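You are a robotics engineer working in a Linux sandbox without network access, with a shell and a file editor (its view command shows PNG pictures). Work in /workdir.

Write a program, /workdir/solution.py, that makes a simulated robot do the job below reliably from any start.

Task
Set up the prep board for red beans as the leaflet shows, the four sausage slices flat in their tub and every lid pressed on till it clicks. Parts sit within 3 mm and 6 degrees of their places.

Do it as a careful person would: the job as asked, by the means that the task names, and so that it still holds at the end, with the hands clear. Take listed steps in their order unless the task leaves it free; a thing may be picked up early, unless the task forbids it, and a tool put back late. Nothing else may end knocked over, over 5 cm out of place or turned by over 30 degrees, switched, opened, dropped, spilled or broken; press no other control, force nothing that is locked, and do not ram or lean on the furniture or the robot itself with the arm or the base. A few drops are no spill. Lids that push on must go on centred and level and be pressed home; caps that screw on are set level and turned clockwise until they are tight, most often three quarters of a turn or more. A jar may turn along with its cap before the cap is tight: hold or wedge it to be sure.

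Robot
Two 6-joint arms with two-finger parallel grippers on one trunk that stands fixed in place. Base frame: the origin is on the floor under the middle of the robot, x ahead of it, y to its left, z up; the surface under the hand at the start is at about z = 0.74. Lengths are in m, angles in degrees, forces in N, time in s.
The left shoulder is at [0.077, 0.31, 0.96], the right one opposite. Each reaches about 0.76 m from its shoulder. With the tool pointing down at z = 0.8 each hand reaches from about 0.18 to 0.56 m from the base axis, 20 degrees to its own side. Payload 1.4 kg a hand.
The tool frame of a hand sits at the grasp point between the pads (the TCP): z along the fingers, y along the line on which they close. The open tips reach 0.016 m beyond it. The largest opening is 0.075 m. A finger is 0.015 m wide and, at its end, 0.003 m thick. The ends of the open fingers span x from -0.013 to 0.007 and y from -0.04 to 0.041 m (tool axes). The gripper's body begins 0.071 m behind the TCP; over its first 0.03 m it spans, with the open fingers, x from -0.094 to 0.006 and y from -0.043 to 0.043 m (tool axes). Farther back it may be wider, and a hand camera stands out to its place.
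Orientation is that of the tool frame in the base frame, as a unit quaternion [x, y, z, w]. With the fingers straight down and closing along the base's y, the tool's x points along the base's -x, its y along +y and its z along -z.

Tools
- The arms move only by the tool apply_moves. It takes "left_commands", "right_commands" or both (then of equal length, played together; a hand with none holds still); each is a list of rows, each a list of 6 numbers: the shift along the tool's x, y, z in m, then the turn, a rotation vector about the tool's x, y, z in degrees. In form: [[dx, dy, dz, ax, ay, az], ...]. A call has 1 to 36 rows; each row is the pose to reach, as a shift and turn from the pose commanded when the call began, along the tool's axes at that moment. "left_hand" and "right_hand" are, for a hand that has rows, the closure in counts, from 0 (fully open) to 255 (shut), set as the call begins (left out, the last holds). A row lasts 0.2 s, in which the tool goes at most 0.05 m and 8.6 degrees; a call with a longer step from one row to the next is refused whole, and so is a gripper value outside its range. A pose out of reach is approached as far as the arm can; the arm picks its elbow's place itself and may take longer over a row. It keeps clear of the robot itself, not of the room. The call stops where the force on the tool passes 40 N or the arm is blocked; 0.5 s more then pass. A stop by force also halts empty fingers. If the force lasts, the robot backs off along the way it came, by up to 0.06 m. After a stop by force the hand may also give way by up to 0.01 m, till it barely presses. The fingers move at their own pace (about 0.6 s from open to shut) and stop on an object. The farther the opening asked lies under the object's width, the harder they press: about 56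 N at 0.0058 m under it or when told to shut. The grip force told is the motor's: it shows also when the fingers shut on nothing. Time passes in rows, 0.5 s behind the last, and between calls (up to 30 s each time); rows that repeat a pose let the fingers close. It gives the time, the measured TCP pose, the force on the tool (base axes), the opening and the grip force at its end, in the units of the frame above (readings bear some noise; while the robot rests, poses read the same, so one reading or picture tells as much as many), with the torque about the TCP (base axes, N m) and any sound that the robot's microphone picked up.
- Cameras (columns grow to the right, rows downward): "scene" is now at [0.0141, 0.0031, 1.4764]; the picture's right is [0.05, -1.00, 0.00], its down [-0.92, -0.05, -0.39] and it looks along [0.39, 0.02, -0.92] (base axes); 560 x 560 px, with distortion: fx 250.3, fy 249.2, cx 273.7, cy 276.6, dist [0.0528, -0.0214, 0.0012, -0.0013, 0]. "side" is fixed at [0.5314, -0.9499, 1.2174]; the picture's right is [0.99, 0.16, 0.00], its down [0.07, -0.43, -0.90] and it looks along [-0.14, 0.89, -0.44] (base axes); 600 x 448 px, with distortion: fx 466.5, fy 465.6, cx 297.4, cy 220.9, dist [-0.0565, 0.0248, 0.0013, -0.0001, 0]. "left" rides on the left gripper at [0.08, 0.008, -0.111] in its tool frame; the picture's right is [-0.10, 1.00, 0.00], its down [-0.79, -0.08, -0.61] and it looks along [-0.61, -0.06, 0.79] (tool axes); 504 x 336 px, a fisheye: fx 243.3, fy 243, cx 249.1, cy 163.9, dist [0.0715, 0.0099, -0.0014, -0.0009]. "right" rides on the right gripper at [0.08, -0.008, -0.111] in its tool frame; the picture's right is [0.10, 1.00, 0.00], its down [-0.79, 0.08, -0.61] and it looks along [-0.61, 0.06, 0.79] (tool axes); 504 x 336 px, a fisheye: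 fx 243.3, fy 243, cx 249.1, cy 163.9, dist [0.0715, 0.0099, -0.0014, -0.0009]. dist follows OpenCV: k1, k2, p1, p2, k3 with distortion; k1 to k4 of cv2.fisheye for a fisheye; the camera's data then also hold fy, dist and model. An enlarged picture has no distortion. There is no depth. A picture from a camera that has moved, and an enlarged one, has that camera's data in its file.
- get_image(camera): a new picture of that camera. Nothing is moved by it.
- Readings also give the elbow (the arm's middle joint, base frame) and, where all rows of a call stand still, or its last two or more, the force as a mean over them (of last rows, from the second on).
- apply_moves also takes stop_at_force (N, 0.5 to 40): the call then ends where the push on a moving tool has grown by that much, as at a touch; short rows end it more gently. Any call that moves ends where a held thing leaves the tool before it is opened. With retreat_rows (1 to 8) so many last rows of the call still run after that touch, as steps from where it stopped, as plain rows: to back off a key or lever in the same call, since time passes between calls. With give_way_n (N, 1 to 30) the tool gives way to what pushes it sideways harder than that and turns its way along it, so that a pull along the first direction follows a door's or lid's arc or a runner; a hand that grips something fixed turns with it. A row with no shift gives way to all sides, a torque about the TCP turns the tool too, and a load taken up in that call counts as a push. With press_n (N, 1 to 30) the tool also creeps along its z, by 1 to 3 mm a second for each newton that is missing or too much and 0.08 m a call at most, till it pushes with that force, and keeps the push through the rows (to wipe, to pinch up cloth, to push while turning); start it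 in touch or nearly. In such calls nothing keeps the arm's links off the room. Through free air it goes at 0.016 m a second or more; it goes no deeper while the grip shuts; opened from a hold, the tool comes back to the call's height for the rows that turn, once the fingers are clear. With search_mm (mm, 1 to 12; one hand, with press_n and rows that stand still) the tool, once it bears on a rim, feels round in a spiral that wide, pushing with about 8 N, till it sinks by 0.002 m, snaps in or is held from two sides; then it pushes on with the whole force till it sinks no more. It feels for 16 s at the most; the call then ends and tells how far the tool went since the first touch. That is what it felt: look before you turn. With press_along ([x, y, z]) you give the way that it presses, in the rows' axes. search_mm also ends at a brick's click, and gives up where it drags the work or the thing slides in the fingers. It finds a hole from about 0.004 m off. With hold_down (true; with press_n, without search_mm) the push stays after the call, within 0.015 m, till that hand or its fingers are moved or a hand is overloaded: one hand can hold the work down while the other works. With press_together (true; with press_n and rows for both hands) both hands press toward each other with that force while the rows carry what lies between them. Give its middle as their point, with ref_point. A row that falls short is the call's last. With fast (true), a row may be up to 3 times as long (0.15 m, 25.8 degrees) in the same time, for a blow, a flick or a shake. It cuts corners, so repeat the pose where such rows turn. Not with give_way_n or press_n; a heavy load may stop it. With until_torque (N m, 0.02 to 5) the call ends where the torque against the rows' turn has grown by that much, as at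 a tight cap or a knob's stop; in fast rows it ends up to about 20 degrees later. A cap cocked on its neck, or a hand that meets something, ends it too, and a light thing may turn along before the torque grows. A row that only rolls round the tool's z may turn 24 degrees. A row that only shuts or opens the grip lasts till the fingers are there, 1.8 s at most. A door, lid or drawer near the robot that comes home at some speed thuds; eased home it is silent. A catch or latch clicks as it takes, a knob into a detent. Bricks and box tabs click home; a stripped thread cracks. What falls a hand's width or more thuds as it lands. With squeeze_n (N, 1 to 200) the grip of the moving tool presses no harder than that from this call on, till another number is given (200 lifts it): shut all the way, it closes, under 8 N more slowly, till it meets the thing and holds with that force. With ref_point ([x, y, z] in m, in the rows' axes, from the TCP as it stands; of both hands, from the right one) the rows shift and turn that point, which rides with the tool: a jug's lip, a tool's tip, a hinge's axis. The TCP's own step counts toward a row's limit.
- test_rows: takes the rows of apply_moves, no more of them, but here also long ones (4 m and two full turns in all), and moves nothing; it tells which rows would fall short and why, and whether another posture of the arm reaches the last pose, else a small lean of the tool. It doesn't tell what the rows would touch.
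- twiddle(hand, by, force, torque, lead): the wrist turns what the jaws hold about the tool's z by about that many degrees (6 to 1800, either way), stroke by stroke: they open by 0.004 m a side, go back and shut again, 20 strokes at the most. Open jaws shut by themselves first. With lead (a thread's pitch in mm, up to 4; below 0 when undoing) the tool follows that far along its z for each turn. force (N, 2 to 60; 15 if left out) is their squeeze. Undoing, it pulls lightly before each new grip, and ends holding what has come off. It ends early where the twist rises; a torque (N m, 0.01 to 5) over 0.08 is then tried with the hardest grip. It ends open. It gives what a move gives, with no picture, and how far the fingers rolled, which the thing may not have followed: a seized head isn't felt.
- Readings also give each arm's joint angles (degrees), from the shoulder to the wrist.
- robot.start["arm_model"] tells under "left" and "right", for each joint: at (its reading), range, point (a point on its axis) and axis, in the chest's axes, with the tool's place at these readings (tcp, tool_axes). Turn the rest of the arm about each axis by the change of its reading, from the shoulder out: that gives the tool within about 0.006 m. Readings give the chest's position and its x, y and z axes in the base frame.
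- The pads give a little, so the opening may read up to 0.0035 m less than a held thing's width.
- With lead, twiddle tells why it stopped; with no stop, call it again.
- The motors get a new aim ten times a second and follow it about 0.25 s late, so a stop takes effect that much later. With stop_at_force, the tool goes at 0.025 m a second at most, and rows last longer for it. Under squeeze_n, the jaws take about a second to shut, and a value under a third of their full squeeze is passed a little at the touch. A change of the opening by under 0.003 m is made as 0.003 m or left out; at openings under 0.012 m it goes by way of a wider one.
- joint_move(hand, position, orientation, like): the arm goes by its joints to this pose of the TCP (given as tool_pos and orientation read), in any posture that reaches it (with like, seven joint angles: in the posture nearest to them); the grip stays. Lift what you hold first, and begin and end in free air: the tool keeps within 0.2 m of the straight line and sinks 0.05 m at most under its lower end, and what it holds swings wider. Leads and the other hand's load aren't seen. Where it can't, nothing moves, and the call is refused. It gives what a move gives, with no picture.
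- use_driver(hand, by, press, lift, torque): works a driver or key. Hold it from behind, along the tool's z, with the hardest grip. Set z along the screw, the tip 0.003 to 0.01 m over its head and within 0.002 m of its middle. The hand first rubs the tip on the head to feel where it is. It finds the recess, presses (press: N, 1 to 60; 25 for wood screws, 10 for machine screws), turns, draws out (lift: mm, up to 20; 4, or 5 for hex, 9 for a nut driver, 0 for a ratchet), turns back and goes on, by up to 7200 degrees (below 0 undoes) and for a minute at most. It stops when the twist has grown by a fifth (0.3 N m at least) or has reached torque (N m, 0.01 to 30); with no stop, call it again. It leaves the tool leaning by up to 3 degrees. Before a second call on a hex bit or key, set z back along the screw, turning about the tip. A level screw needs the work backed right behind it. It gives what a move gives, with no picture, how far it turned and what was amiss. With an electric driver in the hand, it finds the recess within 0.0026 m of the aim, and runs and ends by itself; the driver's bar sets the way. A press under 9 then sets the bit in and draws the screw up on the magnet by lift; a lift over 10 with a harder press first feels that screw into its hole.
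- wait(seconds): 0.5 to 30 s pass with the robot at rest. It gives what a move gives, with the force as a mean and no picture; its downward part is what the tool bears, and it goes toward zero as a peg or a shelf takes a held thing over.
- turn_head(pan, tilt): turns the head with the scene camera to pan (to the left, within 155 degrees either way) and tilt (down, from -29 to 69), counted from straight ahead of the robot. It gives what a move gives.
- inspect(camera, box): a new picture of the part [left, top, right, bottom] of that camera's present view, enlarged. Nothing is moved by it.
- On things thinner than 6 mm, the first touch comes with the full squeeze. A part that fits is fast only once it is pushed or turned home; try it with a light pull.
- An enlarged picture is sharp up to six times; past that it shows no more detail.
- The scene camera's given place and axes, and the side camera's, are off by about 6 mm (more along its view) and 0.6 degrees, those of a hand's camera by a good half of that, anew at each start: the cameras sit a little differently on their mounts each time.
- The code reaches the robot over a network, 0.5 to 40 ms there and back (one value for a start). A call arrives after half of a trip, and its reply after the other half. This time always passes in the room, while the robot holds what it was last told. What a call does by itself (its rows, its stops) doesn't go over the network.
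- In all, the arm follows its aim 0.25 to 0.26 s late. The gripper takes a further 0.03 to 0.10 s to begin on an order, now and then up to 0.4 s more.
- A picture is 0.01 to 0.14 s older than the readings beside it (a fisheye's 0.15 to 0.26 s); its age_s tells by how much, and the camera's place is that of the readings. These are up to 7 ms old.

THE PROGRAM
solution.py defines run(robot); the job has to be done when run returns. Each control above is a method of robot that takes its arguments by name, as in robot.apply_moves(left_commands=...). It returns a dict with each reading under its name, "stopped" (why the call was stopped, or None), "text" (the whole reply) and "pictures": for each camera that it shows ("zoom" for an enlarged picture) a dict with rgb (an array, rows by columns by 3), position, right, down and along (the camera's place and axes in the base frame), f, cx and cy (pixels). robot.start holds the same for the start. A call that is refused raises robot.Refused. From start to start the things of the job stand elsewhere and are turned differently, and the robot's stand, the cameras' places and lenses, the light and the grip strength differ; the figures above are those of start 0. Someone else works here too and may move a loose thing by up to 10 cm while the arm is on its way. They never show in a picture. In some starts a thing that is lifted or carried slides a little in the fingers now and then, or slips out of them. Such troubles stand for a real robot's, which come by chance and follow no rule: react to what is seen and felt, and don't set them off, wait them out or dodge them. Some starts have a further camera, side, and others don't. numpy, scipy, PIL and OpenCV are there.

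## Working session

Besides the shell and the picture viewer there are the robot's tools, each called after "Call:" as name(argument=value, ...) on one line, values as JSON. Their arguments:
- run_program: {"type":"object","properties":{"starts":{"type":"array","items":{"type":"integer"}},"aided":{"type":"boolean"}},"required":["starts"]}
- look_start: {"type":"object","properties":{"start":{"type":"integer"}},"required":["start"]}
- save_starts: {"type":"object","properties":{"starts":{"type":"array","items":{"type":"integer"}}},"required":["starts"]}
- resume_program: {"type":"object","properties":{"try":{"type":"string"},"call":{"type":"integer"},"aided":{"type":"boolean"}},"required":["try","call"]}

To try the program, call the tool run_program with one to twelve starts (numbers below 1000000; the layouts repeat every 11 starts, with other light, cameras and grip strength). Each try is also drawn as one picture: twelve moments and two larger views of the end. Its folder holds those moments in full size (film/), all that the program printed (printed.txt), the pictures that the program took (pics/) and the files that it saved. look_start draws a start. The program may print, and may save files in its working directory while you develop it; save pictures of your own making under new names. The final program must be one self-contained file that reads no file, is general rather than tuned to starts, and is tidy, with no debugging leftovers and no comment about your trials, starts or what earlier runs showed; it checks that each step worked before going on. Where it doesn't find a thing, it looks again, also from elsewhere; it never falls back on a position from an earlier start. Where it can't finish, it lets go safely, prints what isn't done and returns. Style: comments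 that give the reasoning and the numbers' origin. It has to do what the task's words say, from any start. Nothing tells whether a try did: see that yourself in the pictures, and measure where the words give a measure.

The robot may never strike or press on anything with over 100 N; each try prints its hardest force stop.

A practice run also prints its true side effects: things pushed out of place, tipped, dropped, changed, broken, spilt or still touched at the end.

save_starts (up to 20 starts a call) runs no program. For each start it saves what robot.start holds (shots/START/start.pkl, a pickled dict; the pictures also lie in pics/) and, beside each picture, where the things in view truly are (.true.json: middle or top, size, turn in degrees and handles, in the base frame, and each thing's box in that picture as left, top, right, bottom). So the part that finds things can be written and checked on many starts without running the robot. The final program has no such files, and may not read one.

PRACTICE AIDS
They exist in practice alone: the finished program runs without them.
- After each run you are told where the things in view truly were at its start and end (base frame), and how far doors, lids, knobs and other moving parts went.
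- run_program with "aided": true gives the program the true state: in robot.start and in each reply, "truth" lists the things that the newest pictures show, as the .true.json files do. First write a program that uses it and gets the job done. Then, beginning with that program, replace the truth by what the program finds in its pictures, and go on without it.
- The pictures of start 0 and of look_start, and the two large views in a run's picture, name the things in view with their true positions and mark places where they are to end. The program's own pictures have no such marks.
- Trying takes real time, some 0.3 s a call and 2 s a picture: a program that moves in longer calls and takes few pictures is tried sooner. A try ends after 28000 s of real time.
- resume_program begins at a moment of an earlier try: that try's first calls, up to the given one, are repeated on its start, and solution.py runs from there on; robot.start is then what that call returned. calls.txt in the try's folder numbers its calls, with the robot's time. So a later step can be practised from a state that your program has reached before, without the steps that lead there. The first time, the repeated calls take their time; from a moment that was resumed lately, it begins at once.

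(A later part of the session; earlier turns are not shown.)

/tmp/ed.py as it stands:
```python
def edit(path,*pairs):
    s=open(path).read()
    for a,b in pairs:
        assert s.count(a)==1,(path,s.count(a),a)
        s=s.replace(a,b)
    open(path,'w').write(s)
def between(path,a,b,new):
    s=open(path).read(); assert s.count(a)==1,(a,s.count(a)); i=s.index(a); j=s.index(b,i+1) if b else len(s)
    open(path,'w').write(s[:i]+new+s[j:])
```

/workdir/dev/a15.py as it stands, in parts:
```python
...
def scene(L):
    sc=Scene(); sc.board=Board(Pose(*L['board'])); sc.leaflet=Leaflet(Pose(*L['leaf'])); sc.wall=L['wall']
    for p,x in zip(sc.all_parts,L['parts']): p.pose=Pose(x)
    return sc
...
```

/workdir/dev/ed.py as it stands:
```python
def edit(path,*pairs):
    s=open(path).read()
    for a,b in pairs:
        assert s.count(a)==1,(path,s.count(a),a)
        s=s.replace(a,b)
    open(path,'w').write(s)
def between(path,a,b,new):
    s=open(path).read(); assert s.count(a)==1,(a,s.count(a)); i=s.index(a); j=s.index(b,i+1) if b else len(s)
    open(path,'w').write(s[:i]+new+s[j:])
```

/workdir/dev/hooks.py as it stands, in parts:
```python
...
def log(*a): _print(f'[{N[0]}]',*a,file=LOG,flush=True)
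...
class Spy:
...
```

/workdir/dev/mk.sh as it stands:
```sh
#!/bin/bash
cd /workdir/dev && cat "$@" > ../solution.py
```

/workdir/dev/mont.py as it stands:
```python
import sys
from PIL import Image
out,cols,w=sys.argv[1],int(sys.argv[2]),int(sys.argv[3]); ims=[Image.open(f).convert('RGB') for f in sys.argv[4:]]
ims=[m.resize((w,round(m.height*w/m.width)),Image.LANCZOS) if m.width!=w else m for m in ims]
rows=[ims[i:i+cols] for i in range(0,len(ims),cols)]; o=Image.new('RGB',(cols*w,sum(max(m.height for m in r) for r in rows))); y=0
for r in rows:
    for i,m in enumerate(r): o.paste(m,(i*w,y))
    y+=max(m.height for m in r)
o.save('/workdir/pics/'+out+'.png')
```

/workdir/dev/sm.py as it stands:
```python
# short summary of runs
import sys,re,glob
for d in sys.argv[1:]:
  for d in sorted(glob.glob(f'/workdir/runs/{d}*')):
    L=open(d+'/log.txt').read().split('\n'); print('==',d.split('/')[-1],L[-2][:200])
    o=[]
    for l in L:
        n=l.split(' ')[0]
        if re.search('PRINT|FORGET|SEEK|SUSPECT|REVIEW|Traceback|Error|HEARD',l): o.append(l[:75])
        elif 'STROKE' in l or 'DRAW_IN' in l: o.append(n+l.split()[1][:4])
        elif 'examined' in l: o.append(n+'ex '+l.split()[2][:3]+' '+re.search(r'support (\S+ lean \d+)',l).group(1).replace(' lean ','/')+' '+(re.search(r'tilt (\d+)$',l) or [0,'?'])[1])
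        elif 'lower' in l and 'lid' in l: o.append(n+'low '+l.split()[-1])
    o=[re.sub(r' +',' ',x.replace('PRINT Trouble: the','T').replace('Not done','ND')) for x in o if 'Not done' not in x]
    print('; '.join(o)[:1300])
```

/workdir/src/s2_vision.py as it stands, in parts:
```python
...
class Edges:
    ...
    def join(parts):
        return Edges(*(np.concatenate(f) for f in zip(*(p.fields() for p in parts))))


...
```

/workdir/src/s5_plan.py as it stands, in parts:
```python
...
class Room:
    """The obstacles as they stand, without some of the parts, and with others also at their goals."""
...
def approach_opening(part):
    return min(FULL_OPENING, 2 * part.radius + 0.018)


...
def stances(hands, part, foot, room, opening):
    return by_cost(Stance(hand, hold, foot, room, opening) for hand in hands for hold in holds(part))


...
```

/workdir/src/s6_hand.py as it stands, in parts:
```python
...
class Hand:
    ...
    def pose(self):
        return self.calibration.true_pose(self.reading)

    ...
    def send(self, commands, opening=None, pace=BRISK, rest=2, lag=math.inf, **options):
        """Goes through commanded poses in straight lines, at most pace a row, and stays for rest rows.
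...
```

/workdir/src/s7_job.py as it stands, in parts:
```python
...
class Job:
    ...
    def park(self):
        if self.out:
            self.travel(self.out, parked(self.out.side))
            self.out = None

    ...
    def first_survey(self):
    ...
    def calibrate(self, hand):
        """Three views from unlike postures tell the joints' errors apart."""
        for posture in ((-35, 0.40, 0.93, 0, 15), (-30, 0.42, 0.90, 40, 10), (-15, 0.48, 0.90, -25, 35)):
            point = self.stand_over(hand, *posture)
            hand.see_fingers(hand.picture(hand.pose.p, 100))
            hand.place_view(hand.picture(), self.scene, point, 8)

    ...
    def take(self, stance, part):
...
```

```bash
cd /workdir; python3 dev/sm.py 032 | cut -c1-1000; grep -h -A3 "squeeze_n': 4}" runs/032_start43/log.txt runs/032_start50/log.txt runs/032_start47/log.txt | grep send | sed -E 's/z=.*w=/w=/; s/ +/ /g' | cut -c1-110 | head -50
```

```text
== 032_start43 [559] END []
[118] T sausage slice is not where it was.; [124] REVIEW doubts ['sausage slice']; [124] FORGET sausage slice [0.3702 0.0699 0.74 ] False; [153] T right hand stopped in row 3 (right hand): the held; [173] T right hand stopped in row 4 (right hand): the held; [206] T right hand stopped in row 4 (right hand): the held; [226] T right hand stopped in row 4 (right hand): the held; [269] T right hand stopped in row 5 (right hand): the held; [301]ex sau 0.66/0 0; [322]low -0.4; [328]ex whi 0.76/1 0; [358]low -0.5; [362]ex red 0.53/1 0; [383]low -0.3; [407]low -1.7; [411]ex gre 0.54/1 0; [434]low -0.6; [455]low 0.8; [459]ex yel 0.66/1 0
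== 032_start45 [423] END ['orange jar', 'black jar', 'yellow jar', 'brown jar', 'yellow lid', 'green lid', 'white lid', 'red lid', 'sausage slice']
[27]DRAW; [33]STRO; [89] T left hand stopped in row 4 (left hand): the held th; [155] T right hand stopped in row 3 (right hand): the held; [177] T right hand stopped in row 4 (right hand): the held; [215] T left hand stopped in row 5 (left hand): the held t; [235] T left hand stopped in row 2 (left hand): the held t; [258] T right hand stopped in row 5 (right hand): the held; [265] REVIEW doubts ['red lid']; [265] FORGET red lid [ 0.4702 -0.2946 0.74 ] False; [305] T sausage slice is not where it was.; [319] T right hand stopped in row 5 (right hand): the held; [365] T sausage slice is not where it was.; [384] T sausage slice is not where it was.; [401] T sausage slice is not where it was.; [418] held sausage slice 0.48 SUSPECT [1.6, -1.7, -10.3, -0.1, -28.5, -0.; [423] T left hand has no free way to [0.42 0.3 1.31].; [423] T left hand has no free way to [0.42 0.3 1.31].; [423] T left hand has no free way to [0.42 0.3 1.31].; [423] T left hand has no free way to [0.42 0.3 1.31].; [423
== 032_start46 [702] END ['green tub', 'green lid']
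[27]DRAW; [32]STRO; [71] T right hand stopped in row 15 (right hand): the held; [124] SEEK green tub; [158] T green tub is not where it was.; [163] REVIEW doubts ['green tub']; [163] FORGET green tub [ 0.4674 -0.0804 0.74 ] False; [163] SEEK green tub; [208] SEEK green tub; [254] SEEK green tub; [300] SEEK green tub; [330] REVIEW doubts ['green tub']; [330] FORGET green tub [ 0.4675 -0.0817 0.74 ] False; [338] T right hand stopped in row 6 (right hand): the held; [412] T right hand stopped in row 5 (right hand): the held; [433] T right hand stopped in row 3 (right hand): the held; [453] T right hand stopped in row 3 (right hand): the held; [473] T right hand stopped in row 5 (right hand): the held; [503]ex sau 0.59/0 0; [526]low 0.2; [530]ex yel 0.58/0 0; [555]low 0.0; [559]ex whi 0.74/3 0; [582]low 0.0; [586]ex red 0.37/2 0; [654] held yellow jar 0.54 SUSPECT [0.9, -0.7, 1.3, -0.1, 5.9, 0.1] chang; [665] held yellow jar 0.15 SUSPECT [3.5, -0.7, -10.6, 0.0, -3.5, -0.0] ch
== 032_start47 [710] END ['brown jar', 'sausage slice']
[27]DRAW; [32]STRO; [85] T green tub is not where it was.; [90] REVIEW doubts ['green tub']; [90] FORGET green tub [0.3678 0.3284 0.74 ] False; [141] T right hand stopped in row 5 (right hand): the held; [177] held sausage slice 0.21 SUSPECT [-3.2, 0.0, -2.3, -0.0, 0.2, 0.0] c; [200] SEEK sausage slice; [247] SEEK sausage slice; [293] SEEK sausage slice; [310] T sausage slice is not where it was.; [315] REVIEW doubts ['sausage slice']; [315] FORGET sausage slice [ 0.5785 -0.4389 0.74 ] False; [315] SEEK sausage slice; [360] SEEK sausage slice; [374] REVIEW doubts ['sausage slice']; [374] FORGET sausage slice [ 0.5786 -0.4398 0.74 ] False; [394]low -2.1; [398]ex red 0.53/1 0; [425]low -0.4; [430]ex whi 0.74/2 0; [460]low -0.3; [464]ex gre 0.4/2 0; [488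]low -0.6; [492]ex yel 0.48/2 0; [515] T right hand stopped in row 9 (right hand): the held; [582] SEEK brown jar; [597] T brown jar is not where it was.; [602] REVIEW doubts ['brown jar']; [602] FORGET brown jar [0.355 0.0685 0.74 ] False
== 032_start48 [623] END ['sausage slice']
[27]DRAW; [32]STRO; [41]DRAW; [45]STRO; [54]DRAW; [58]STRO; [67]DRAW; [71]STRO; [168] T left hand stopped in row 3 (left hand): the held t; [183] T right hand stopped in row 5 (right hand): the held; [224] T right hand stopped in row 4 (right hand): the held; [244] T right hand stopped in row 4 (right hand): the held; [264] T right hand stopped in row 5 (right hand): the held; [312] SEEK sausage slice; [329] T left hand stopped in row 5 (left hand): the held t; [336] SEEK sausage slice; [351] T left hand stopped in row 4 (left hand): the held t; [358] SEEK sausage slice; [371] T left hand stopped in row 4 (left hand): the held t; [390] held red lid 0.69 SUSPECT [0.8, -0.4, -2.0, 0.0, 0.7, -0.0] change ; [400]low -0.6; [404]ex red 0.58/1 0; [429]low 1.0; [433]ex whi 0.57/8 8; [437]STRO; [443]ex whi 0.65/1 0; [445]STRO; [475]low -0.3; [479]ex gre 0.56/1 0; [505]low -0.6; [509]ex yel 0.55/0 0; [532] T left hand stopped in row 8 (left hand): the held t
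== 032_start50 [586] END []
[141] T right hand stopped in row 5 (right hand): the held; [161] T right hand stopped in row 3 (right hand): the held; [182] T right hand stopped in row 4 (right hand): the held; [202] T right hand stopped in row 5 (right hand): the held; [206] held sausage slice 0.65 SUSPECT [-4.2, -1.0, 5.6, -0.1, -1.3, 0.0] ; [224] T right hand stopped in row 4 (right hand): the held; [244] T right hand stopped in row 4 (right hand): the held; [280] T right hand stopped in row 4 (right hand): the held; [300] T right hand stopped in row 5 (right hand): the held; [347]ex sau 0.58/0 0; [372]low 0.7; [376]ex yel 0.63/1 0; [402]low -1.5; [406]ex gre 0.39/1 0; [431]low -0.3; [435]ex whi 0.66/0 0; [460]low -0.2; [464]ex red 0.62/0 0; [490] held orange jar 0.6 SUSPECT [0.1, -0.3, 2.2, 0.0, 5.4, -0.0] change; [504] held orange jar 0.48 SUSPECT [4.9, -0.3, -8.3, -0.0, 3.3, 0.0] chan; [506] held orange jar 0.5 SUSPECT [6.5, -0.3, -12.9, -0.0, 4.4, 0.0] chan
[132] r send n=0 t=277.9 {'rest': 7, 'squeeze_n': 4} op=0.0356 w=0.0355 g=5.3 
[133] r send n=5 t=280.2 {'pace': 0.035, 'lag': 0.022, 'rest': 0} op=None w=0.0355 g=5.4 
[188] l send n=0 t=381.6 {'rest': 7, 'squeeze_n': 4} op=0.0356 w=0.036 g=3.7 
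[189] l send n=5 t=383.9 {'pace': 0.035, 'lag': 0.022, 'rest': 0} op=None w=0.036 g=4.2 
[248] l send n=0 t=499.5 {'rest': 7, 'squeeze_n': 4} op=0.0356 w=0.0355 g=5.5 
[249] l send n=5 t=502.6 {'pace': 0.035, 'lag': 0.022, 'rest': 0} op=None w=0.0355 g=5.9 
[283] r send n=0 t=574.0 {'rest': 7, 'squeeze_n': 4} op=0.0356 w=0.0343 g=0.1 
[284] r send n=0 t=575.3 {'rest': 4} op=0.0406 w=0.0403 g=0.0 
[285] r send n=0 t=577.4 {'rest': 7, 'squeeze_n': 4} op=0.0346 w=0.0335 g=1.4 
[286] r send n=0 t=579.0 {'rest': 4} op=0.039599999999999996 w=0.0395 g=0.0 
[287] r send n=0 t=581.1 {'rest': 7, 'squeeze_n': 4} op=0.033600000000000005 w=0.0328 g=2.0 
[288] r send n=0 t=582.6 {'rest': 4} op=0.0386 w=0.0387 g=0.2 
[289] r send n=0 t=584.7 {'rest': 7, 'squeeze_n': 4} op=0.032600000000000004 w=0.0325 g=3.0 
[290] r send n=5 t=587.0 {'pace': 0.035, 'lag': 0.022, 'rest': 0} op=None w=0.0325 g=3.4 
[123] r send n=0 t=268.0 {'rest': 7, 'squeeze_n': 4} op=0.0356 w=0.0354 g=4.9 
[124] r send n=5 t=270.5 {'pace': 0.035, 'lag': 0.022, 'rest': 0} op=None w=0.0354 g=4.4 
[258] r send n=0 t=525.7 {'rest': 7, 'squeeze_n': 4} op=0.0356 w=0.0343 g=1.3 
[259] r send n=0 t=527.0 {'rest': 4} op=0.0406 w=0.0402 g=0.2 
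[260] r send n=0 t=529.1 {'rest': 7, 'squeeze_n': 4} op=0.0346 w=0.0335 g=2.2 
[261] r send n=0 t=530.6 {'rest': 4} op=0.039599999999999996 w=0.0397 g=0.0 
[262] r send n=0 t=532.6 {'rest': 7, 'squeeze_n': 4} op=0.033600000000000005 w=0.0332 g=3.3 
[263] r send n=5 t=535.7 {'pace': 0.035, 'lag': 0.022, 'rest': 0} op=None w=0.0332 g=3.6 
[314] r send n=0 t=645.0 {'rest': 7, 'squeeze_n': 4} op=0.0356 w=0.0362 g=0.0 
[315] r send n=0 t=646.3 {'rest': 4} op=0.0406 w=0.0402 g=0.1 
[316] r send n=0 t=648.4 {'rest': 7, 'squeeze_n': 4} op=0.0346 w=0.034 g=4.0 
[317] r send n=5 t=651.8 {'pace': 0.035, 'lag': 0.022, 'rest': 0} op=None w=0.034 g=3.9 
[334] r send n=0 t=692.7 {'rest': 7, 'squeeze_n': 4} op=0.0356 w=0.0351 g=6.0 
[335] r send n=5 t=695.8 {'pace': 0.035, 'lag': 0.022, 'rest': 0} op=None w=0.0351 g=5.8 
[155] r send n=0 t=334.8 {'rest': 7, 'squeeze_n': 4} op=0.0356 w=0.0351 g=5.3 
[156] r send n=5 t=338.0 {'pace': 0.035, 'lag': 0.022, 'rest': 0} op=None w=0.0351 g=5.5 
[174] r send n=0 t=372.5 {'rest': 7, 'squeeze_n': 4} op=0.0356 w=0.0354 g=5.9 
[175] r send n=5 t=374.9 {'pace': 0.035, 'lag': 0.022, 'rest': 0} op=None w=0.0354 g=5.7 
[192] r send n=0 t=406.5 {'rest': 7, 'squeeze_n': 4} op=0.0356 w=0.0354 g=4.0 
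[193] r send n=5 t=408.8 {'pace': 0.035, 'lag': 0.022, 'rest': 0} op=None w=0.0354 g=4.6 
```

```bash
cd /workdir; f() { sed -E 's/err=\[[^]]*\] //; s/ +/ /g; s/.pace.: //; s/.lag.: 0.022,? ?//' | cut -c1-150; }; awk '/^\[13[6-9]\]|^\[14[0-2]\]|^\[15[5-9]\]|^\[16[0-2]\]/' runs/032_start50/log.txt | f; grep -n "^14[0-2]\|^16[0-1]" runs/032_start50/calls.txt | cut -c1-250; for s in 43 45 46 47 48 50; do grep -B4 "PRINT.*the held" runs/032_start$s/log.txt | grep -v "TRUE\|PRINT\|^--" | awk '{print $2,$3}' | sort | uniq -c | sort -rn | head -4 | tr '\n' ' '; echo; done
```

```text
[136] view (0.93, 366) corr [0.3, 0.9, -0.0, 0.4, 0.0, 0.1] {'sausage slice': 1.0}
[136] target sausage slice | est-true [0.4, -1.0, -0.0] tilt 0
[137] r send n=1 t=299.3 {0.01, 'rest': 3} op=None z=0.7807 F=[-0.6, 0.3, 0.8] w=0.0556 g=0.0 
[138] view (0.84, 113) corr [0.1, -0.2, 0.0, 0.0, 0.0, 0.0] {'sausage slice': 0.89}
[138] target sausage slice | est-true [0.9, -0.5, -0.0] tilt 0
[139] r send n=1 t=300.7 {0.01, } op=None z=0.7734 F=[-0.5, 0.3, 0.6] w=0.0556 g=0.0 
[140] r send n=1 t=302.2 {0.005, 'stop_at_force': 8} op=None z=0.7610 F=[-0.1, -0.1, 0.9] w=0.0556 g=0.1 
[141] PRINT Trouble: the right hand stopped in row 5 (right hand): the held thing left the tool.
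[142] r send n=0 t=305.3 op=None z=0.7606 F=[-0.2, -0.3, 0.6] w=0.0346 g=10.6 
[142] SET_DOWN right tilt 18 bite 1 rel -20 at [ 0.36 -0.42 0.74] r=0.323 cost 1.2
[155] r send n=15 t=336.2 {0.035, 'rest': 5} op=0.0556 z=0.8487 F=[-0.2, -0.1, 0.0] w=0.0556 g=0.0 
[156] view (0.83, 704) corr [1.8, -0.5, 0.9, 0.1, 0.3, -0.2] {'sausage slice': 0.96}
[156] target sausage slice | est-true [-0.7, -1.1, -0.0] tilt 0
[157] r send n=1 t=339.0 {0.01, 'rest': 3} op=None z=0.7808 F=[-0.1, -0.3, 0.4] w=0.0556 g=0.0 
[158] view (0.8, 102) corr [-0.5, 0.3, 0.1, -0.0, -0.0, -0.0] {'sausage slice': 0.88}
[158] target sausage slice | est-true [-0.2, -0.8, -0.0] tilt 0
[159] r send n=1 t=340.4 {0.01, } op=None z=0.7737 F=[-1.0, 0.2, 0.6] w=0.0556 g=0.0 
[160] r send n=1 t=341.9 {0.005, 'stop_at_force': 8} op=None z=0.7613 F=[-0.6, 0.0, 1.0] w=0.0556 g=0.0 
[161] PRINT Trouble: the right hand stopped in row 3 (right hand): the held thing left the tool.
[162] r send n=0 t=345.0 op=None z=0.7608 F=[0.7, -0.2, -0.4] w=0.0359 g=5.4 
[162] SET_DOWN right tilt -12 bite -1 rel 30 at [ 0.36 -0.42 0.74] r=0.323 cost 1.2
140:140 302.2 s apply_moves
141:141 304.4 s apply_moves
142:142 305.3 s apply_moves
160:160 341.9 s apply_moves
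161:161 344.1 s apply_moves
     11 r send       5 target sausage       2 view (0.87,       1 view (0.9, 
     13 r send       7 l send       6 target sausage       1 view (0.94, 
     12 r send       5 target sausage       1 view (0.91,       1 view (0.89, 
      4 r send       1 view (0.94,       1 target sausage       1 SEAT right 
     14 l send       9 r send       7 target sausage       2 view (0.89, 
     17 r send       8 target sausage       2 view (0.84,       1 view (0.89, 
```

```bash
cd /workdir/dev; cat > x9.py <<'E'
def run(robot):
    j=JOB[0]=Job(Spy(robot)); j.first_survey(); h=j.hands[1]; j.calibrate(h); j.park()
    def g(op,rows,**k):
        try: h.send([],op,rest=rows,**k); return ''
        except Trouble as t: return '!'
    M=[[(.0416,4,4),(.0386,2,4),(.0355,4,4)],[(.0416,4,4),(.0355,4,4)],[(.0416,4,4),(0,7,2)],[(0,7,2)]]
    for part,m in zip(j.scene.slices,M):
        def pinch(width):
            out=[]
            for i in range(25):
                s=''.join(g(op,rows,squeeze_n=n) for op,rows,n in m); s+=g(None,2)
                out.append(f'{h.opening*1e3:.1f}/{h.grip_force}{s}')
                g(.0556,4)
            log('RESULT',m,' '.join(out)); return False
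        h.pinch=pinch
        st=stances([h],part,part.pose.p,Room(j.scene,[part]),approach_opening(part))
        try: j.take(st[0],part)
        except Exception as e: log(e)
    j.park()
E
./mk.sh ../src/s*.py hooks.py x9.py
```

```text
(no output)
```

Call:
run_program(starts=[50])

```text
start 50: the program ran to its end; ended at 743 s after 452 calls; force stops 0; side effects: pb slice broken; pb slice broken; picture: runs/033_start50/film.png
truly, at the start (base frame, m): prep board middle [0.516, -0.118, 0.751], turned -89.0 degrees; celery tub middle [0.595, 0.295, 0.77], turned -165.0 degrees; pepper tub middle [0.412, 0.343, 0.77], turned -20.0 degrees; onion tub middle [0.505, 0.123, 0.77], turned -128.0 degrees; sausage tub middle [0.367, 0.144, 0.77], turned 83.0 degrees; cajun seasoning jar middle [0.682, 0.12, 0.768], turned 19.0 degrees; black pepper jar middle [0.727, 0.255, 0.768], turned 12.0 degrees; bouillon jar middle [0.64, -0.052, 0.768], turned 109.0 degrees; thyme jar middle [0.356, 0.034, 0.768], turned -19.0 degrees; thick sausage slice middle [0.364, -0.515, 0.746], turned 147.0 degrees; thick sausage slice middle [0.314, -0.176, 0.746], turned -150.0 degrees; thick sausage slice middle [0.601, -0.327, 0.746], turned -169.0 degrees; thick sausage slice middle [0.255, -0.303, 0.746], turned -113.0 degrees; tub lid middle [0.332, -0.254, 0.747], turned 10.0 degrees; tub lid middle [0.613, -0.468, 0.747], turned 44.0 degrees; tub lid middle [0.482, -0.523, 0.747], turned 89.0 degrees
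truly, at the end (base frame, m): prep board middle [0.516, -0.118, 0.751], turned -89.0 degrees; celery tub middle [0.595, 0.295, 0.77], turned -165.0 degrees; pepper tub middle [0.412, 0.343, 0.77], turned -20.0 degrees; onion tub middle [0.505, 0.123, 0.77], turned -128.0 degrees; sausage tub middle [0.367, 0.144, 0.77], turned 83.0 degrees; cajun seasoning jar middle [0.682, 0.12, 0.768], turned 19.0 degrees; black pepper jar middle [0.727, 0.255, 0.768], turned 12.0 degrees; bouillon jar middle [0.64, -0.052, 0.768], turned 109.0 degrees; thyme jar middle [0.356, 0.034, 0.768], turned -19.0 degrees; thick sausage slice middle [0.364, -0.515, 0.746], turned 147.0 degrees; thick sausage slice middle [0.315, -0.177, 0.746], turned -150.0 degrees; thick sausage slice middle [0.599, -0.327, 0.746], turned -167.0 degrees; thick sausage slice middle [0.256, -0.298, 0.746], turned -105.0 degrees; tub lid middle [0.332, -0.254, 0.747], turned 10.0 degrees; tub lid middle [0.613, -0.468, 0.747], turned 44.0 degrees; tub lid middle [0.482, -0.523, 0.747], turned 89.0 degrees
```

```bash
cd /workdir; grep RESULT runs/033_start50/log.txt
```

```text
[149] RESULT [(0.0416, 4, 4), (0.0386, 2, 4), (0.0355, 4, 4)] 34.8/8.8 36.2/4.5 36.2/3.7 35.4/6.4! 35.4/6.5! 35.6/5.5! 35.6/0.1! 34.8/0.6 36.7/0.1 36.7/0.2 35.9/0.0 36.7/0.0 34.8/0.7 35.9/0.2 35.1/0.4 36.7/0.2 34.8/0.7 35.6/0.0 36.7/0.2 35.6/0.1 35.6/0.1 35.6/0.2 36.7/0.1 35.6/0.0 35.6/0.0
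[258] RESULT [(0.0416, 4, 4), (0.0355, 4, 4)] 36.2/2.8 35.9/0.0! 35.9/0.0 34.0/0.4 35.9/0.0 35.9/0.2 35.9/0.0 34.0/0.3 35.9/0.1 34.0/0.4 36.2/0.1 36.2/0.1 36.2/0.1 34.3/0.0 34.3/0.0 35.4/0.0 35.4/0.0 35.4/0.0 36.5/0.1 35.4/0.1 36.5/0.2 35.4/0.1 35.4/0.0 35.4/0.2 35.4/0.0
[366] RESULT [(0.0416, 4, 4), (0, 7, 2)] 37.0/3.1 35.9/5.2 35.6/5.7 37.3/1.7 37.0/1.3 35.6/5.5 35.6/5.8 35.4/6.8 37.3/1.2 37.0/1.6 35.6/5.2 35.1/6.1 37.0/0.7 35.6/5.2 35.1/6.1 36.7/1.8 35.4/5.8 35.4/6.0 35.1/6.3 35.1/6.7 35.4/5.0 35.4/5.5 35.1/6.5 34.8/6.9 35.1/5.4
[449] RESULT [(0, 7, 2)] 36.7/3.0 35.6/5.8 37.0/1.8 37.3/1.7 36.7/2.3 35.9/5.4 37.0/1.8 36.7/3.0 37.0/2.1 35.9/4.8 35.9/5.6 35.9/4.9 35.9/5.0 35.9/5.5 35.9/4.9 35.9/5.5 37.0/1.9 35.4/7.2 35.6/5.3 35.9/5.3 35.9/4.9 35.9/5.2 37.3/1.7 36.7/3.1 37.0/2.0
```

```bash
cd /workdir/dev; python3 - <<'E'
from ed import *
edit('x9.py',("M=[[(.0416,4,4),(.0386,2,4),(.0355,4,4)],[(.0416,4,4),(.0355,4,4)],[(.0416,4,4),(0,7,2)],[(0,7,2)]]","M=[[(0,7,1)],[(0,7,1),(0,3,3)],[(0,7,1.5)],[(0,7,2.5)]]"),("range(25)","range(70)"),
("out.append(f'{h.opening*1e3:.1f}/{h.grip_force}{s}')","out.append((h.opening*1e3,h.grip_force,len(s)))"),
("log('RESULT',m,' '.join(out))","o=np.array(out); log('RESULT',m,'stops',o[:,2].sum(),'g',np.percentile(o[:,1],[0,10,25,50,75,90,97,100]),'w',np.percentile(o[:,0],[0,10,50,90,100]),'free w',[round(float(np.mean(c[:,0]+c[:,1]/2.6)),1) for c in np.split(o,7)])"))
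E
./mk.sh ../src/s*.py hooks.py x9.py
```

```text
(no output)
```

Call:
run_program(starts=[50])

```text
start 50: the program ran to its end; ended at 1796 s after 962 calls; force stops 0; side effects: none; picture: runs/034_start50/film.png
truly, at the start (base frame, m): prep board middle [0.516, -0.118, 0.751], turned -89.0 degrees; celery tub middle [0.595, 0.295, 0.77], turned -165.0 degrees; pepper tub middle [0.412, 0.343, 0.77], turned -20.0 degrees; onion tub middle [0.505, 0.123, 0.77], turned -128.0 degrees; sausage tub middle [0.367, 0.144, 0.77], turned 83.0 degrees; cajun seasoning jar middle [0.682, 0.12, 0.768], turned 19.0 degrees; black pepper jar middle [0.727, 0.255, 0.768], turned 12.0 degrees; bouillon jar middle [0.64, -0.052, 0.768], turned 109.0 degrees; thyme jar middle [0.356, 0.034, 0.768], turned -19.0 degrees; thick sausage slice middle [0.364, -0.515, 0.746], turned 147.0 degrees; thick sausage slice middle [0.314, -0.176, 0.746], turned -150.0 degrees; thick sausage slice middle [0.601, -0.327, 0.746], turned -169.0 degrees; thick sausage slice middle [0.255, -0.303, 0.746], turned -113.0 degrees; tub lid middle [0.332, -0.254, 0.747], turned 10.0 degrees; tub lid middle [0.613, -0.468, 0.747], turned 44.0 degrees; tub lid middle [0.482, -0.523, 0.747], turned 89.0 degrees
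truly, at the end (base frame, m): prep board middle [0.516, -0.118, 0.751], turned -89.0 degrees; celery tub middle [0.595, 0.295, 0.77], turned -165.0 degrees; pepper tub middle [0.412, 0.343, 0.77], turned -20.0 degrees; onion tub middle [0.505, 0.123, 0.77], turned -128.0 degrees; sausage tub middle [0.367, 0.144, 0.77], turned 83.0 degrees; cajun seasoning jar middle [0.682, 0.12, 0.768], turned 19.0 degrees; black pepper jar middle [0.727, 0.255, 0.768], turned 12.0 degrees; bouillon jar middle [0.64, -0.052, 0.768], turned 109.0 degrees; thyme jar middle [0.356, 0.034, 0.768], turned -19.0 degrees; thick sausage slice middle [0.379, -0.519, 0.746], turned 152.0 degrees; thick sausage slice middle [0.315, -0.175, 0.746], turned -150.0 degrees; thick sausage slice middle [0.6, -0.325, 0.746], turned -164.0 degrees; thick sausage slice middle [0.254, -0.297, 0.746], turned -105.0 degrees; tub lid middle [0.332, -0.254, 0.747], turned 10.0 degrees; tub lid middle [0.613, -0.468, 0.747], turned 44.0 degrees; tub lid middle [0.482, -0.523, 0.747], turned 89.0 degrees
```

```bash
cd /workdir; grep RESULT runs/034_start50/log.txt
```

```text
[234] RESULT [(0, 7, 1)] stops 0.0 g [0.4   1.    1.5   2.4   5.175 5.7   6.179 6.5  ] w [34.  34.3 35.9 37.3 37.5] free w [37.6, 37.7, 37.5, 37.4, 36.8, 36.2, 36.1]
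[522] RESULT [(0, 7, 1), (0, 3, 3)] stops 0.0 g [1.5   1.89  2.325 2.9   6.7   7.31  7.493 8.2  ] w [35.1 35.1 36.7 37.  37. ] free w [37.8, 37.8, 37.9, 37.8, 37.8, 37.8, 37.8]
[741] RESULT [(0, 7, 1.5)] stops 0.0 g [1.1   3.66  4.425 4.95  5.6   6.02  6.2   6.5  ] w [34.6  34.8  35.1  35.42 37.  ] free w [37.6, 37.3, 37.1, 36.9, 36.8, 36.8, 36.8]
[959] RESULT [(0, 7, 2.5)] stops 0.0 g [1.    1.4   2.    2.7   5.1   6.23  6.693 7.2  ] w [35.4 35.4 36.7 37.  37.3] free w [37.8, 37.8, 37.8, 37.8, 37.8, 37.7, 37.8]
```

```bash
cd /workdir; f() { sed -E 's/err=\[[^]]*\] //; s/ +/ /g; s/.pace.: //; s/.lag.: 0.022,? ?//; s/nearest old.*//' | cut -c1-170; }; rng() { awk -v a=$2 -v b=$3 '{n=substr($1,2)+0} n>=a&&n<=b' runs/$1/log.txt | grep -v " view \| target " | f; echo; }; rng 032_start46 68 72; rng 032_start47 174 186; rng 032_start47 512 516;  rng 032_start48 529 533; rng 032_start50 501 509
```

```text
[68] r send n=0 t=157.0 {'rest': 7, 'squeeze_n': 15} op=0 z=0.7987 F=[0.7, 0.8, 2.1] w=0.0526 g=17.4 
[69] r send n=0 t=157.9 op=None z=0.7987 F=[1.0, 1.7, 2.8] w=0.0526 g=17.1 
[69] SEAT right tilt 24 bite 1 rel 0 at [ 0.4757 -0.0555 0.748 ] r=0.482 cost 0.9
[70] TRUE new place pepper tub [0.366, 0.14, 0.858] tilt 1 
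[70] r send n=5 t=160.4 {0.035, 'rest': 0} op=None z=0.8870 F=[-2.0, -1.5, -2.1] w=0.0526 g=17.0 
[71] TRUE new place pepper tub [0.453, -0.028, 0.792] tilt 0 
[71] PRINT Trouble: the right hand stopped in row 15 (right hand): the held thing left the tool.
[72] r send n=0 t=164.8 op=None z=0.8892 F=[0.1, 0.0, -0.1] w=0.0258 g=0.0 

[174] r send n=0 t=372.5 {'rest': 7, 'squeeze_n': 4} op=0.0356 z=0.7606 F=[-2.5, -1.1, 0.6] w=0.0354 g=5.9 
[174] FILL_IN right tilt 46 bite 2 rel 0 at [0.5665 0.0563 0.808 ] r=0.619 cost 2.3
[175] TRUE new place thick sausage slice [0.675, -0.023, 0.842] tilt 1 
[175] r send n=5 t=374.9 {0.035, 'rest': 0} op=None z=0.8536 F=[0.7, 0.4, -0.1] w=0.0354 g=5.7 
[176] TRUE new place thick sausage slice [0.566, 0.051, 0.836] tilt 1 
[176] r send n=4 t=379.8 {0.035, 'rest': 5} op=None z=0.8477 F=[2.0, 1.5, -0.4] w=0.0354 g=5.1 
[177] held sausage slice 0.21 SUSPECT [-3.2, 0.0, -2.3, -0.0, 0.2, 0.0] change [0.0, 0.0, 0.0, 0.0, 0.0, 0.0] lean 0.7 foot [0.5658 0.0536 0.8267] | est-true [-2.7, -1.3,
[178] r send n=1 t=382.1 {0.035, 'rest': 5} op=None z=0.8622 F=[0.1, 0.1, -1.3] w=0.0354 g=5.5 
[179] held sausage slice 0.98 change [-3.7, -0.1, -1.6, -0.0, 0.2, 0.0] lean 0.9 foot [0.5671 0.0538 0.8457] | est-true [-1.4, -2.1, 1.7] tilt 1
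[180] r send n=1 t=384.3 {0.01, 'rest': 3} op=None z=0.8349 F=[0.6, 0.4, 0.1] w=0.0354 g=5.4 
[181] held sausage slice 0.87 change [-0.4, -0.2, -0.0, 0.0, -0.3, -0.0] lean 0.2 foot [0.5675 0.0548 0.8186] | est-true [-1.0, -1.1, 0.6] tilt 0
[182] r send n=1 t=386.1 {0.003, } op=None z=0.8295 F=[0.4, 0.2, 0.8] w=0.0354 g=5.2 
[183] r send n=1 t=387.3 {0.003, } op=None z=0.8285 F=[-0.2, 0.1, 0.6] w=0.0354 g=5.6 
[184] TRUE new place thick sausage slice [0.566, 0.053, 0.771] tilt 0 
[184] r send n=0 t=388.8 {'rest': 4} op=0.0466 z=0.8283 F=[-1.5, -1.3, 0.3] w=0.0462 g=0.1 
[184] TAKE sausage slice right tilt 38 bite 2 rel -10 at [ 0.5557 -0.2569 0.744 ] r=0.498 cost 0.8
[185] r send n=5 t=392.3 {0.035, 'rest': 0} op=None z=0.8440 F=[-0.4, 1.0, -0.5] w=0.0462 g=0.2 
[186] r send n=10 t=397.7 {0.035, 'rest': 5} op=0.0556 z=0.8449 F=[0.6, 0.0, -0.5] w=0.0552 g=0.1 

[512] r send n=1 t=1059.4 {0.005, 'stop_at_force': 8} op=None z=0.7942 F=[0.0, -0.1, 0.9] w=0.054 g=0.1 
[513] r send n=0 t=1062.6 {'rest': 7, 'squeeze_n': 15} op=0 z=0.7917 F=[-0.6, -1.0, -0.2] w=0.0351 g=12.9 
[514] r send n=0 t=1063.5 op=None z=0.7918 F=[-1.0, -1.5, -0.4] w=0.0351 g=12.6 
[514] SEAT right tilt 29 bite 1 rel -10 at [ 0.5758 -0.0218 0.748 ] r=0.586 cost 1.3
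[515] TRUE new place thyme jar [0.396, 0.228, 0.758] tilt 90 
[515] PRINT Trouble: the right hand stopped in row 9 (right hand): the held thing left the tool.
[516] r send n=0 t=1067.9 op=None z=0.8648 F=[0.7, 1.0, 0.5] w=0.0 g=22.1 

[529] l send n=1 t=1092.8 {0.005, 'stop_at_force': 8} op=None z=0.7934 F=[0.1, 0.1, 0.2] w=0.0537 g=0.0 
[530] l send n=0 t=1096.2 {'rest': 7, 'squeeze_n': 15} op=0 z=0.7929 F=[-0.0, -0.1, 0.7] w=0.0354 g=12.7 
[531] l send n=0 t=1097.1 op=None z=0.7929 F=[0.7, -0.1, 0.6] w=0.0354 g=12.2 
[531] SEAT left tilt 42 bite 2 rel 20 at [ 0.5746 -0.0442 0.748 ] r=0.619 cost 2.7
[532] PRINT Trouble: the left hand stopped in row 8 (left hand): the held thing left the tool.
[533] TRUE new place thyme jar [0.637, 0.361, 0.768] tilt 0 
[533] l send n=0 t=1100.1 op=None z=0.8651 F=[-0.5, 0.0, -0.8] w=0.012 g=0.0 

[501] l send n=1 t=1014.8 {0.003, 'stop_at_force': 8} op=None z=0.8043 F=[-0.8, 0.5, 5.2] w=0.0351 g=17.0 
[501] lower orange jar left 8.5
[502] TRUE new place cajun seasoning jar [0.475, 0.002, 0.861] tilt 7 
[502] l send n=5 t=1016.9 {0.035, 'rest': 0} op=None z=0.8790 F=[0.8, 0.2, -0.9] w=0.0351 g=17.1 
[503] l send n=1 t=1018.8 {0.035, 'rest': 5} op=None z=0.8796 F=[1.2, -0.6, -1.1] w=0.0351 g=16.8 
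[504] held orange jar 0.48 SUSPECT [4.9, -0.3, -8.3, -0.0, 3.3, 0.0] change [0.0, 0.0, 0.0, 0.0, 0.0, 0.0] lean 0.2 foot [ 0.4756 -0.0016 0.8309] | est-true [9.1, -6.8, -
[505] l send n=1 t=1021.1 {0.035, 'rest': 5} op=None z=0.8973 F=[-0.1, 0.2, -1.5] w=0.0351 g=16.6 
[506] held orange jar 0.5 SUSPECT [6.5, -0.3, -12.9, -0.0, 4.4, 0.0] change [0.0, 0.0, 0.0, 0.0, 0.0, 0.0] lean 0.3 foot [ 0.475 -0.0013 0.8484] | est-true [9.5, -6.6, -2
[507] l send n=1 t=1023.4 {0.035, 'rest': 5} op=None z=0.9151 F=[0.1, 0.0, -1.4] w=0.0351 g=17.0 
[508] held orange jar 0.94 change [6.0, -0.3, -12.2, -0.0, 4.0, 0.0] lean 4.0 foot [0.4644 0.0056 0.8712] | est-true [-0.5, -0.9, 1.1] tilt 9
[509] TRUE new place cajun seasoning jar [0.476, 0.0, 0.8] tilt 6 
[509] l send n=1 t=1027.0 {0.01, 'rest': 3} op=None z=0.8167 F=[-0.0, 0.1, 0.0] w=0.0351 g=17.0 
```

```bash
cd /workdir; cat > dev/rng.sh <<'E'
#!/bin/bash
awk -v a=$2 -v b=$3 '{n=substr($1,2)+0} n>=a&&n<=b' /workdir/runs/$1/log.txt | grep -v "${4:-zzzz}" | sed -E 's/err=\[[^]]*\] //; s/ +/ /g; s/.pace.: //; s/.lag.: 0.022,? ?//; s/nearest old.*//; s/ op=None//; s/ t=[0-9.]+//; s/.stop_at_force.: /F/; s/.rest.: /r/' | cut -c1-${5:-170}; echo
E
chmod +x dev/rng.sh; dev/rng.sh 032_start47 136 146 " view "; grep -n "TRUE.*slice" runs/032_start47/log.txt | cut -c1-110 | head -20; dev/rng.sh 032_start50 487 501 " view "
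```

```text
[136] target sausage slice | est-true [1.8, -0.8, -0.0] tilt 0
[137] r send n=1 {0.01, r3} z=0.7823 F=[-0.1, 0.1, 0.6] w=0.0552 g=0.1 
[138] target sausage slice | est-true [1.5, -0.3, -0.0] tilt 0
[139] r send n=1 {0.01, } z=0.7750 F=[-0.5, 0.1, 0.5] w=0.0552 g=0.0 
[140] r send n=1 {0.005, F8} z=0.7629 F=[-0.5, 0.0, 0.4] w=0.0552 g=0.0 
[141] PRINT Trouble: the right hand stopped in row 5 (right hand): the held thing left the tool.
[142] r send n=0 z=0.7618 F=[-0.4, 0.0, 0.3] w=0.0342 g=10.3 
[143] TRUE new place thick sausage slice [0.584, -0.353, 0.83] tilt 0 
[143] r send n=5 {0.035, r0} z=0.8469 F=[0.1, 0.0, -1.5] w=0.0342 g=11.0 
[144] TRUE new place thick sausage slice [0.427, -0.306, 1.301] tilt 43 
[144] r send n=15 {0.035, r5} z=1.3105 F=[-0.2, 0.2, -0.7] w=0.0342 g=10.4 

190:[143]    TRUE new place thick sausage slice [0.584, -0.353, 0.83] tilt 0 nearest old [0.585, -0.352, 0.746
192:[144]    TRUE new place thick sausage slice [0.427, -0.306, 1.301] tilt 43 nearest old [0.584, -0.353, 0.8
196:[149]    TRUE new place thick sausage slice [0.561, -0.405, 0.759] tilt 90 nearest old [0.585, -0.352, 0.7
207:[156]    TRUE new place thick sausage slice [0.388, -0.283, 0.836] tilt 0 nearest old [0.39, -0.283, 0.746
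209:[157]    TRUE new place thick sausage slice [0.561, 0.021, 0.839] tilt 0 nearest old [0.673, -0.024, 0.746
220:[166]    TRUE new place thick sausage slice [0.565, 0.052, 0.758] tilt 0 nearest old [0.561, 0.021, 0.839]
234:[175]    TRUE new place thick sausage slice [0.675, -0.023, 0.842] tilt 1 nearest old [0.673, -0.024, 0.74
236:[176]    TRUE new place thick sausage slice [0.566, 0.051, 0.836] tilt 1 nearest old [0.561, 0.021, 0.839]
248:[184]    TRUE new place thick sausage slice [0.566, 0.053, 0.771] tilt 0 nearest old [0.565, 0.052, 0.758]
262:[193]    TRUE new place thick sausage slice [0.555, -0.259, 0.833] tilt 0 nearest old [0.553, -0.261, 0.75
274:[201]    TRUE new place thick sausage slice [0.565, 0.051, 0.783] tilt 0 nearest old [0.566, 0.053, 0.771]
[487] l send n=0 z=0.7878 F=[1.7, -0.4, 0.1] w=0.0351 g=17.0 
[487] SEAT left tilt 42 bite 2 rel 0 at [ 0.4757 -0.0003 0.748 ] r=0.513 cost 2.1
[488] TRUE new place cajun seasoning jar [0.68, 0.12, 0.855] tilt 0 
[488] l send n=5 {0.035, r0} z=0.8749 F=[-2.4, 0.8, -1.9] w=0.0351 g=16.3 
[489] TRUE new place cajun seasoning jar [0.472, 0.007, 0.852] tilt 1 
[489] l send n=8 {0.035, r5} z=0.8723 F=[1.8, -0.6, -1.0] w=0.0351 g=16.3 
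[490] held orange jar 0.6 SUSPECT [0.1, -0.3, 2.2, 0.0, 5.4, -0.0] change [0.0, 0.0, 0.0, 0.0, 0.0, 0.0] lean 0.6 foot [0.4718 0.0038 0.8223] | est-true [1.9, -1.8, -1.7]
[491] l send n=1 {0.035, r5} z=0.8839 F=[1.4, -0.8, -0.9] w=0.0351 g=15.9 
[492] held orange jar 0.87 change [-0.2, -0.3, 2.8, 0.0, 5.0, -0.0] lean 5.2 foot [0.4715 0.0033 0.8343] | est-true [5.4, -4.7, -3.8] tilt 1
[493] TRUE new place cajun seasoning jar [0.469, 0.007, 0.8] tilt 4 
[493] l send n=1 {0.01, r3} z=0.8173 F=[-0.4, 0.2, 0.3] w=0.0351 g=16.3 
[494] l send n=1 {0.01, r3} z=0.8199 F=[-1.4, 1.0, -0.4] w=0.0351 g=16.2 
[495] held orange jar 0.91 change [-0.5, 0.3, -0.1, 0.0, 0.4, -0.1] lean 0.5 foot [ 0.4762 -0.0013 0.772 ] | est-true [6.3, -4.8, -3.0] tilt 5
[496] l send n=1 {0.003, } z=0.8121 F=[0.3, 0.0, 0.0] w=0.0351 g=16.7 
[497] l send n=1 {0.003, } z=0.8124 F=[-0.8, 0.8, -0.2] w=0.0351 g=16.3 
[498] l send n=1 {0.003, } z=0.8142 F=[-0.6, 0.2, -0.5] w=0.0351 g=16.6 
[499] l send n=1 {0.003, } z=0.8142 F=[-0.3, -0.1, -0.4] w=0.0351 g=16.6 
[500] l send n=1 {0.003, } z=0.8140 F=[0.5, -0.3, -0.7] w=0.0351 g=16.7 
[501] l send n=1 {0.003, F8} z=0.8043 F=[-0.8, 0.5, 5.2] w=0.0351 g=17.0 
[501] lower orange jar left 8.5
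```

```bash
cd /workdir/dev; python3 mont.py a 3 500 ../runs/032_start50/v0490.jpg ../runs/032_start50/v0492.jpg ../runs/032_start50/v0495.jpg ../runs/032_start50/v0508.jpg ../runs/032_start47/v0602.jpg ../runs/032_start46/v0665.jpg 2>&1 | tail -1; python3 mont.py a 3 500 ../runs/032_start50/v0490.jpg ../runs/032_start50/v0492.jpg ../runs/032_start50/v0495.jpg ../runs/032_start50/v0508.jpg ../runs/032_start46/v0654.jpg ../runs/032_start46/v0665.jpg; ./rng.sh 032_start46 652 672 " view \|send"
```

```text
FileNotFoundError: [Errno 2] No such file or directory: '../runs/032_start47/v0602.jpg'
[652] TRUE new place bouillon jar [0.445, 0.021, 0.854] tilt 1 
[653] TRUE new place bouillon jar [0.385, 0.024, 0.854] tilt 1 
[654] held yellow jar 0.54 SUSPECT [0.9, -0.7, 1.3, -0.1, 5.9, 0.1] change [0.0, 0.0, 0.0, 0.0, 0.0, 0.0] lean 1.1 foot [0.3857 0.0164 0.8259] | est-true [1.7, -0.8, -0.1
[656] held yellow jar 0.82 change [0.8, -0.6, 1.9, -0.0, 4.7, 0.0] lean 6.0 foot [0.3843 0.0152 0.8394] | est-true [3.2, -3.8, -2.7] tilt 1
[657] TRUE new place bouillon jar [0.384, 0.027, 0.801] tilt 4 
[659] held yellow jar 0.71 change [-0.6, 0.5, 0.3, 0.0, 0.3, -0.0] lean 1.2 foot [0.3885 0.0143 0.7708] | est-true [4.7, -5.1, -2.2] tilt 4
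[662] lower yellow jar left 7.4
[663] TRUE new place bouillon jar [0.389, 0.021, 0.861] tilt 10 
[665] held yellow jar 0.15 SUSPECT [3.5, -0.7, -10.6, 0.0, -3.5, -0.0] change [0.0, 0.0, 0.0, 0.0, 0.0, 0.0] lean 0.4 foot [0.3895 0.012 0.8316] | est-true [8.1, -6.8, -2
[667] held yellow jar 0.74 change [3.7, -0.4, -11.1, 0.0, -3.1, -0.0] lean 3.0 foot [0.3825 0.018 0.8552] | est-true [-1.8, 1.0, 2.2] tilt 12
[668] TRUE new place bouillon jar [0.39, 0.02, 0.799] tilt 15 
[669] held yellow jar 0.66 change [-0.8, 0.7, 0.2, 0.0, 0.1, -0.0] lean 0.8 foot [0.3886 0.013 0.7727] | est-true [-0.3, -0.0, 1.7] tilt 15
[671] lower yellow jar left 3.9
[672] TAKE brown jar left tilt 34 bite 2 rel 0 at [0.6409 0.2755 0.74 ] r=0.581 cost 0.6
```

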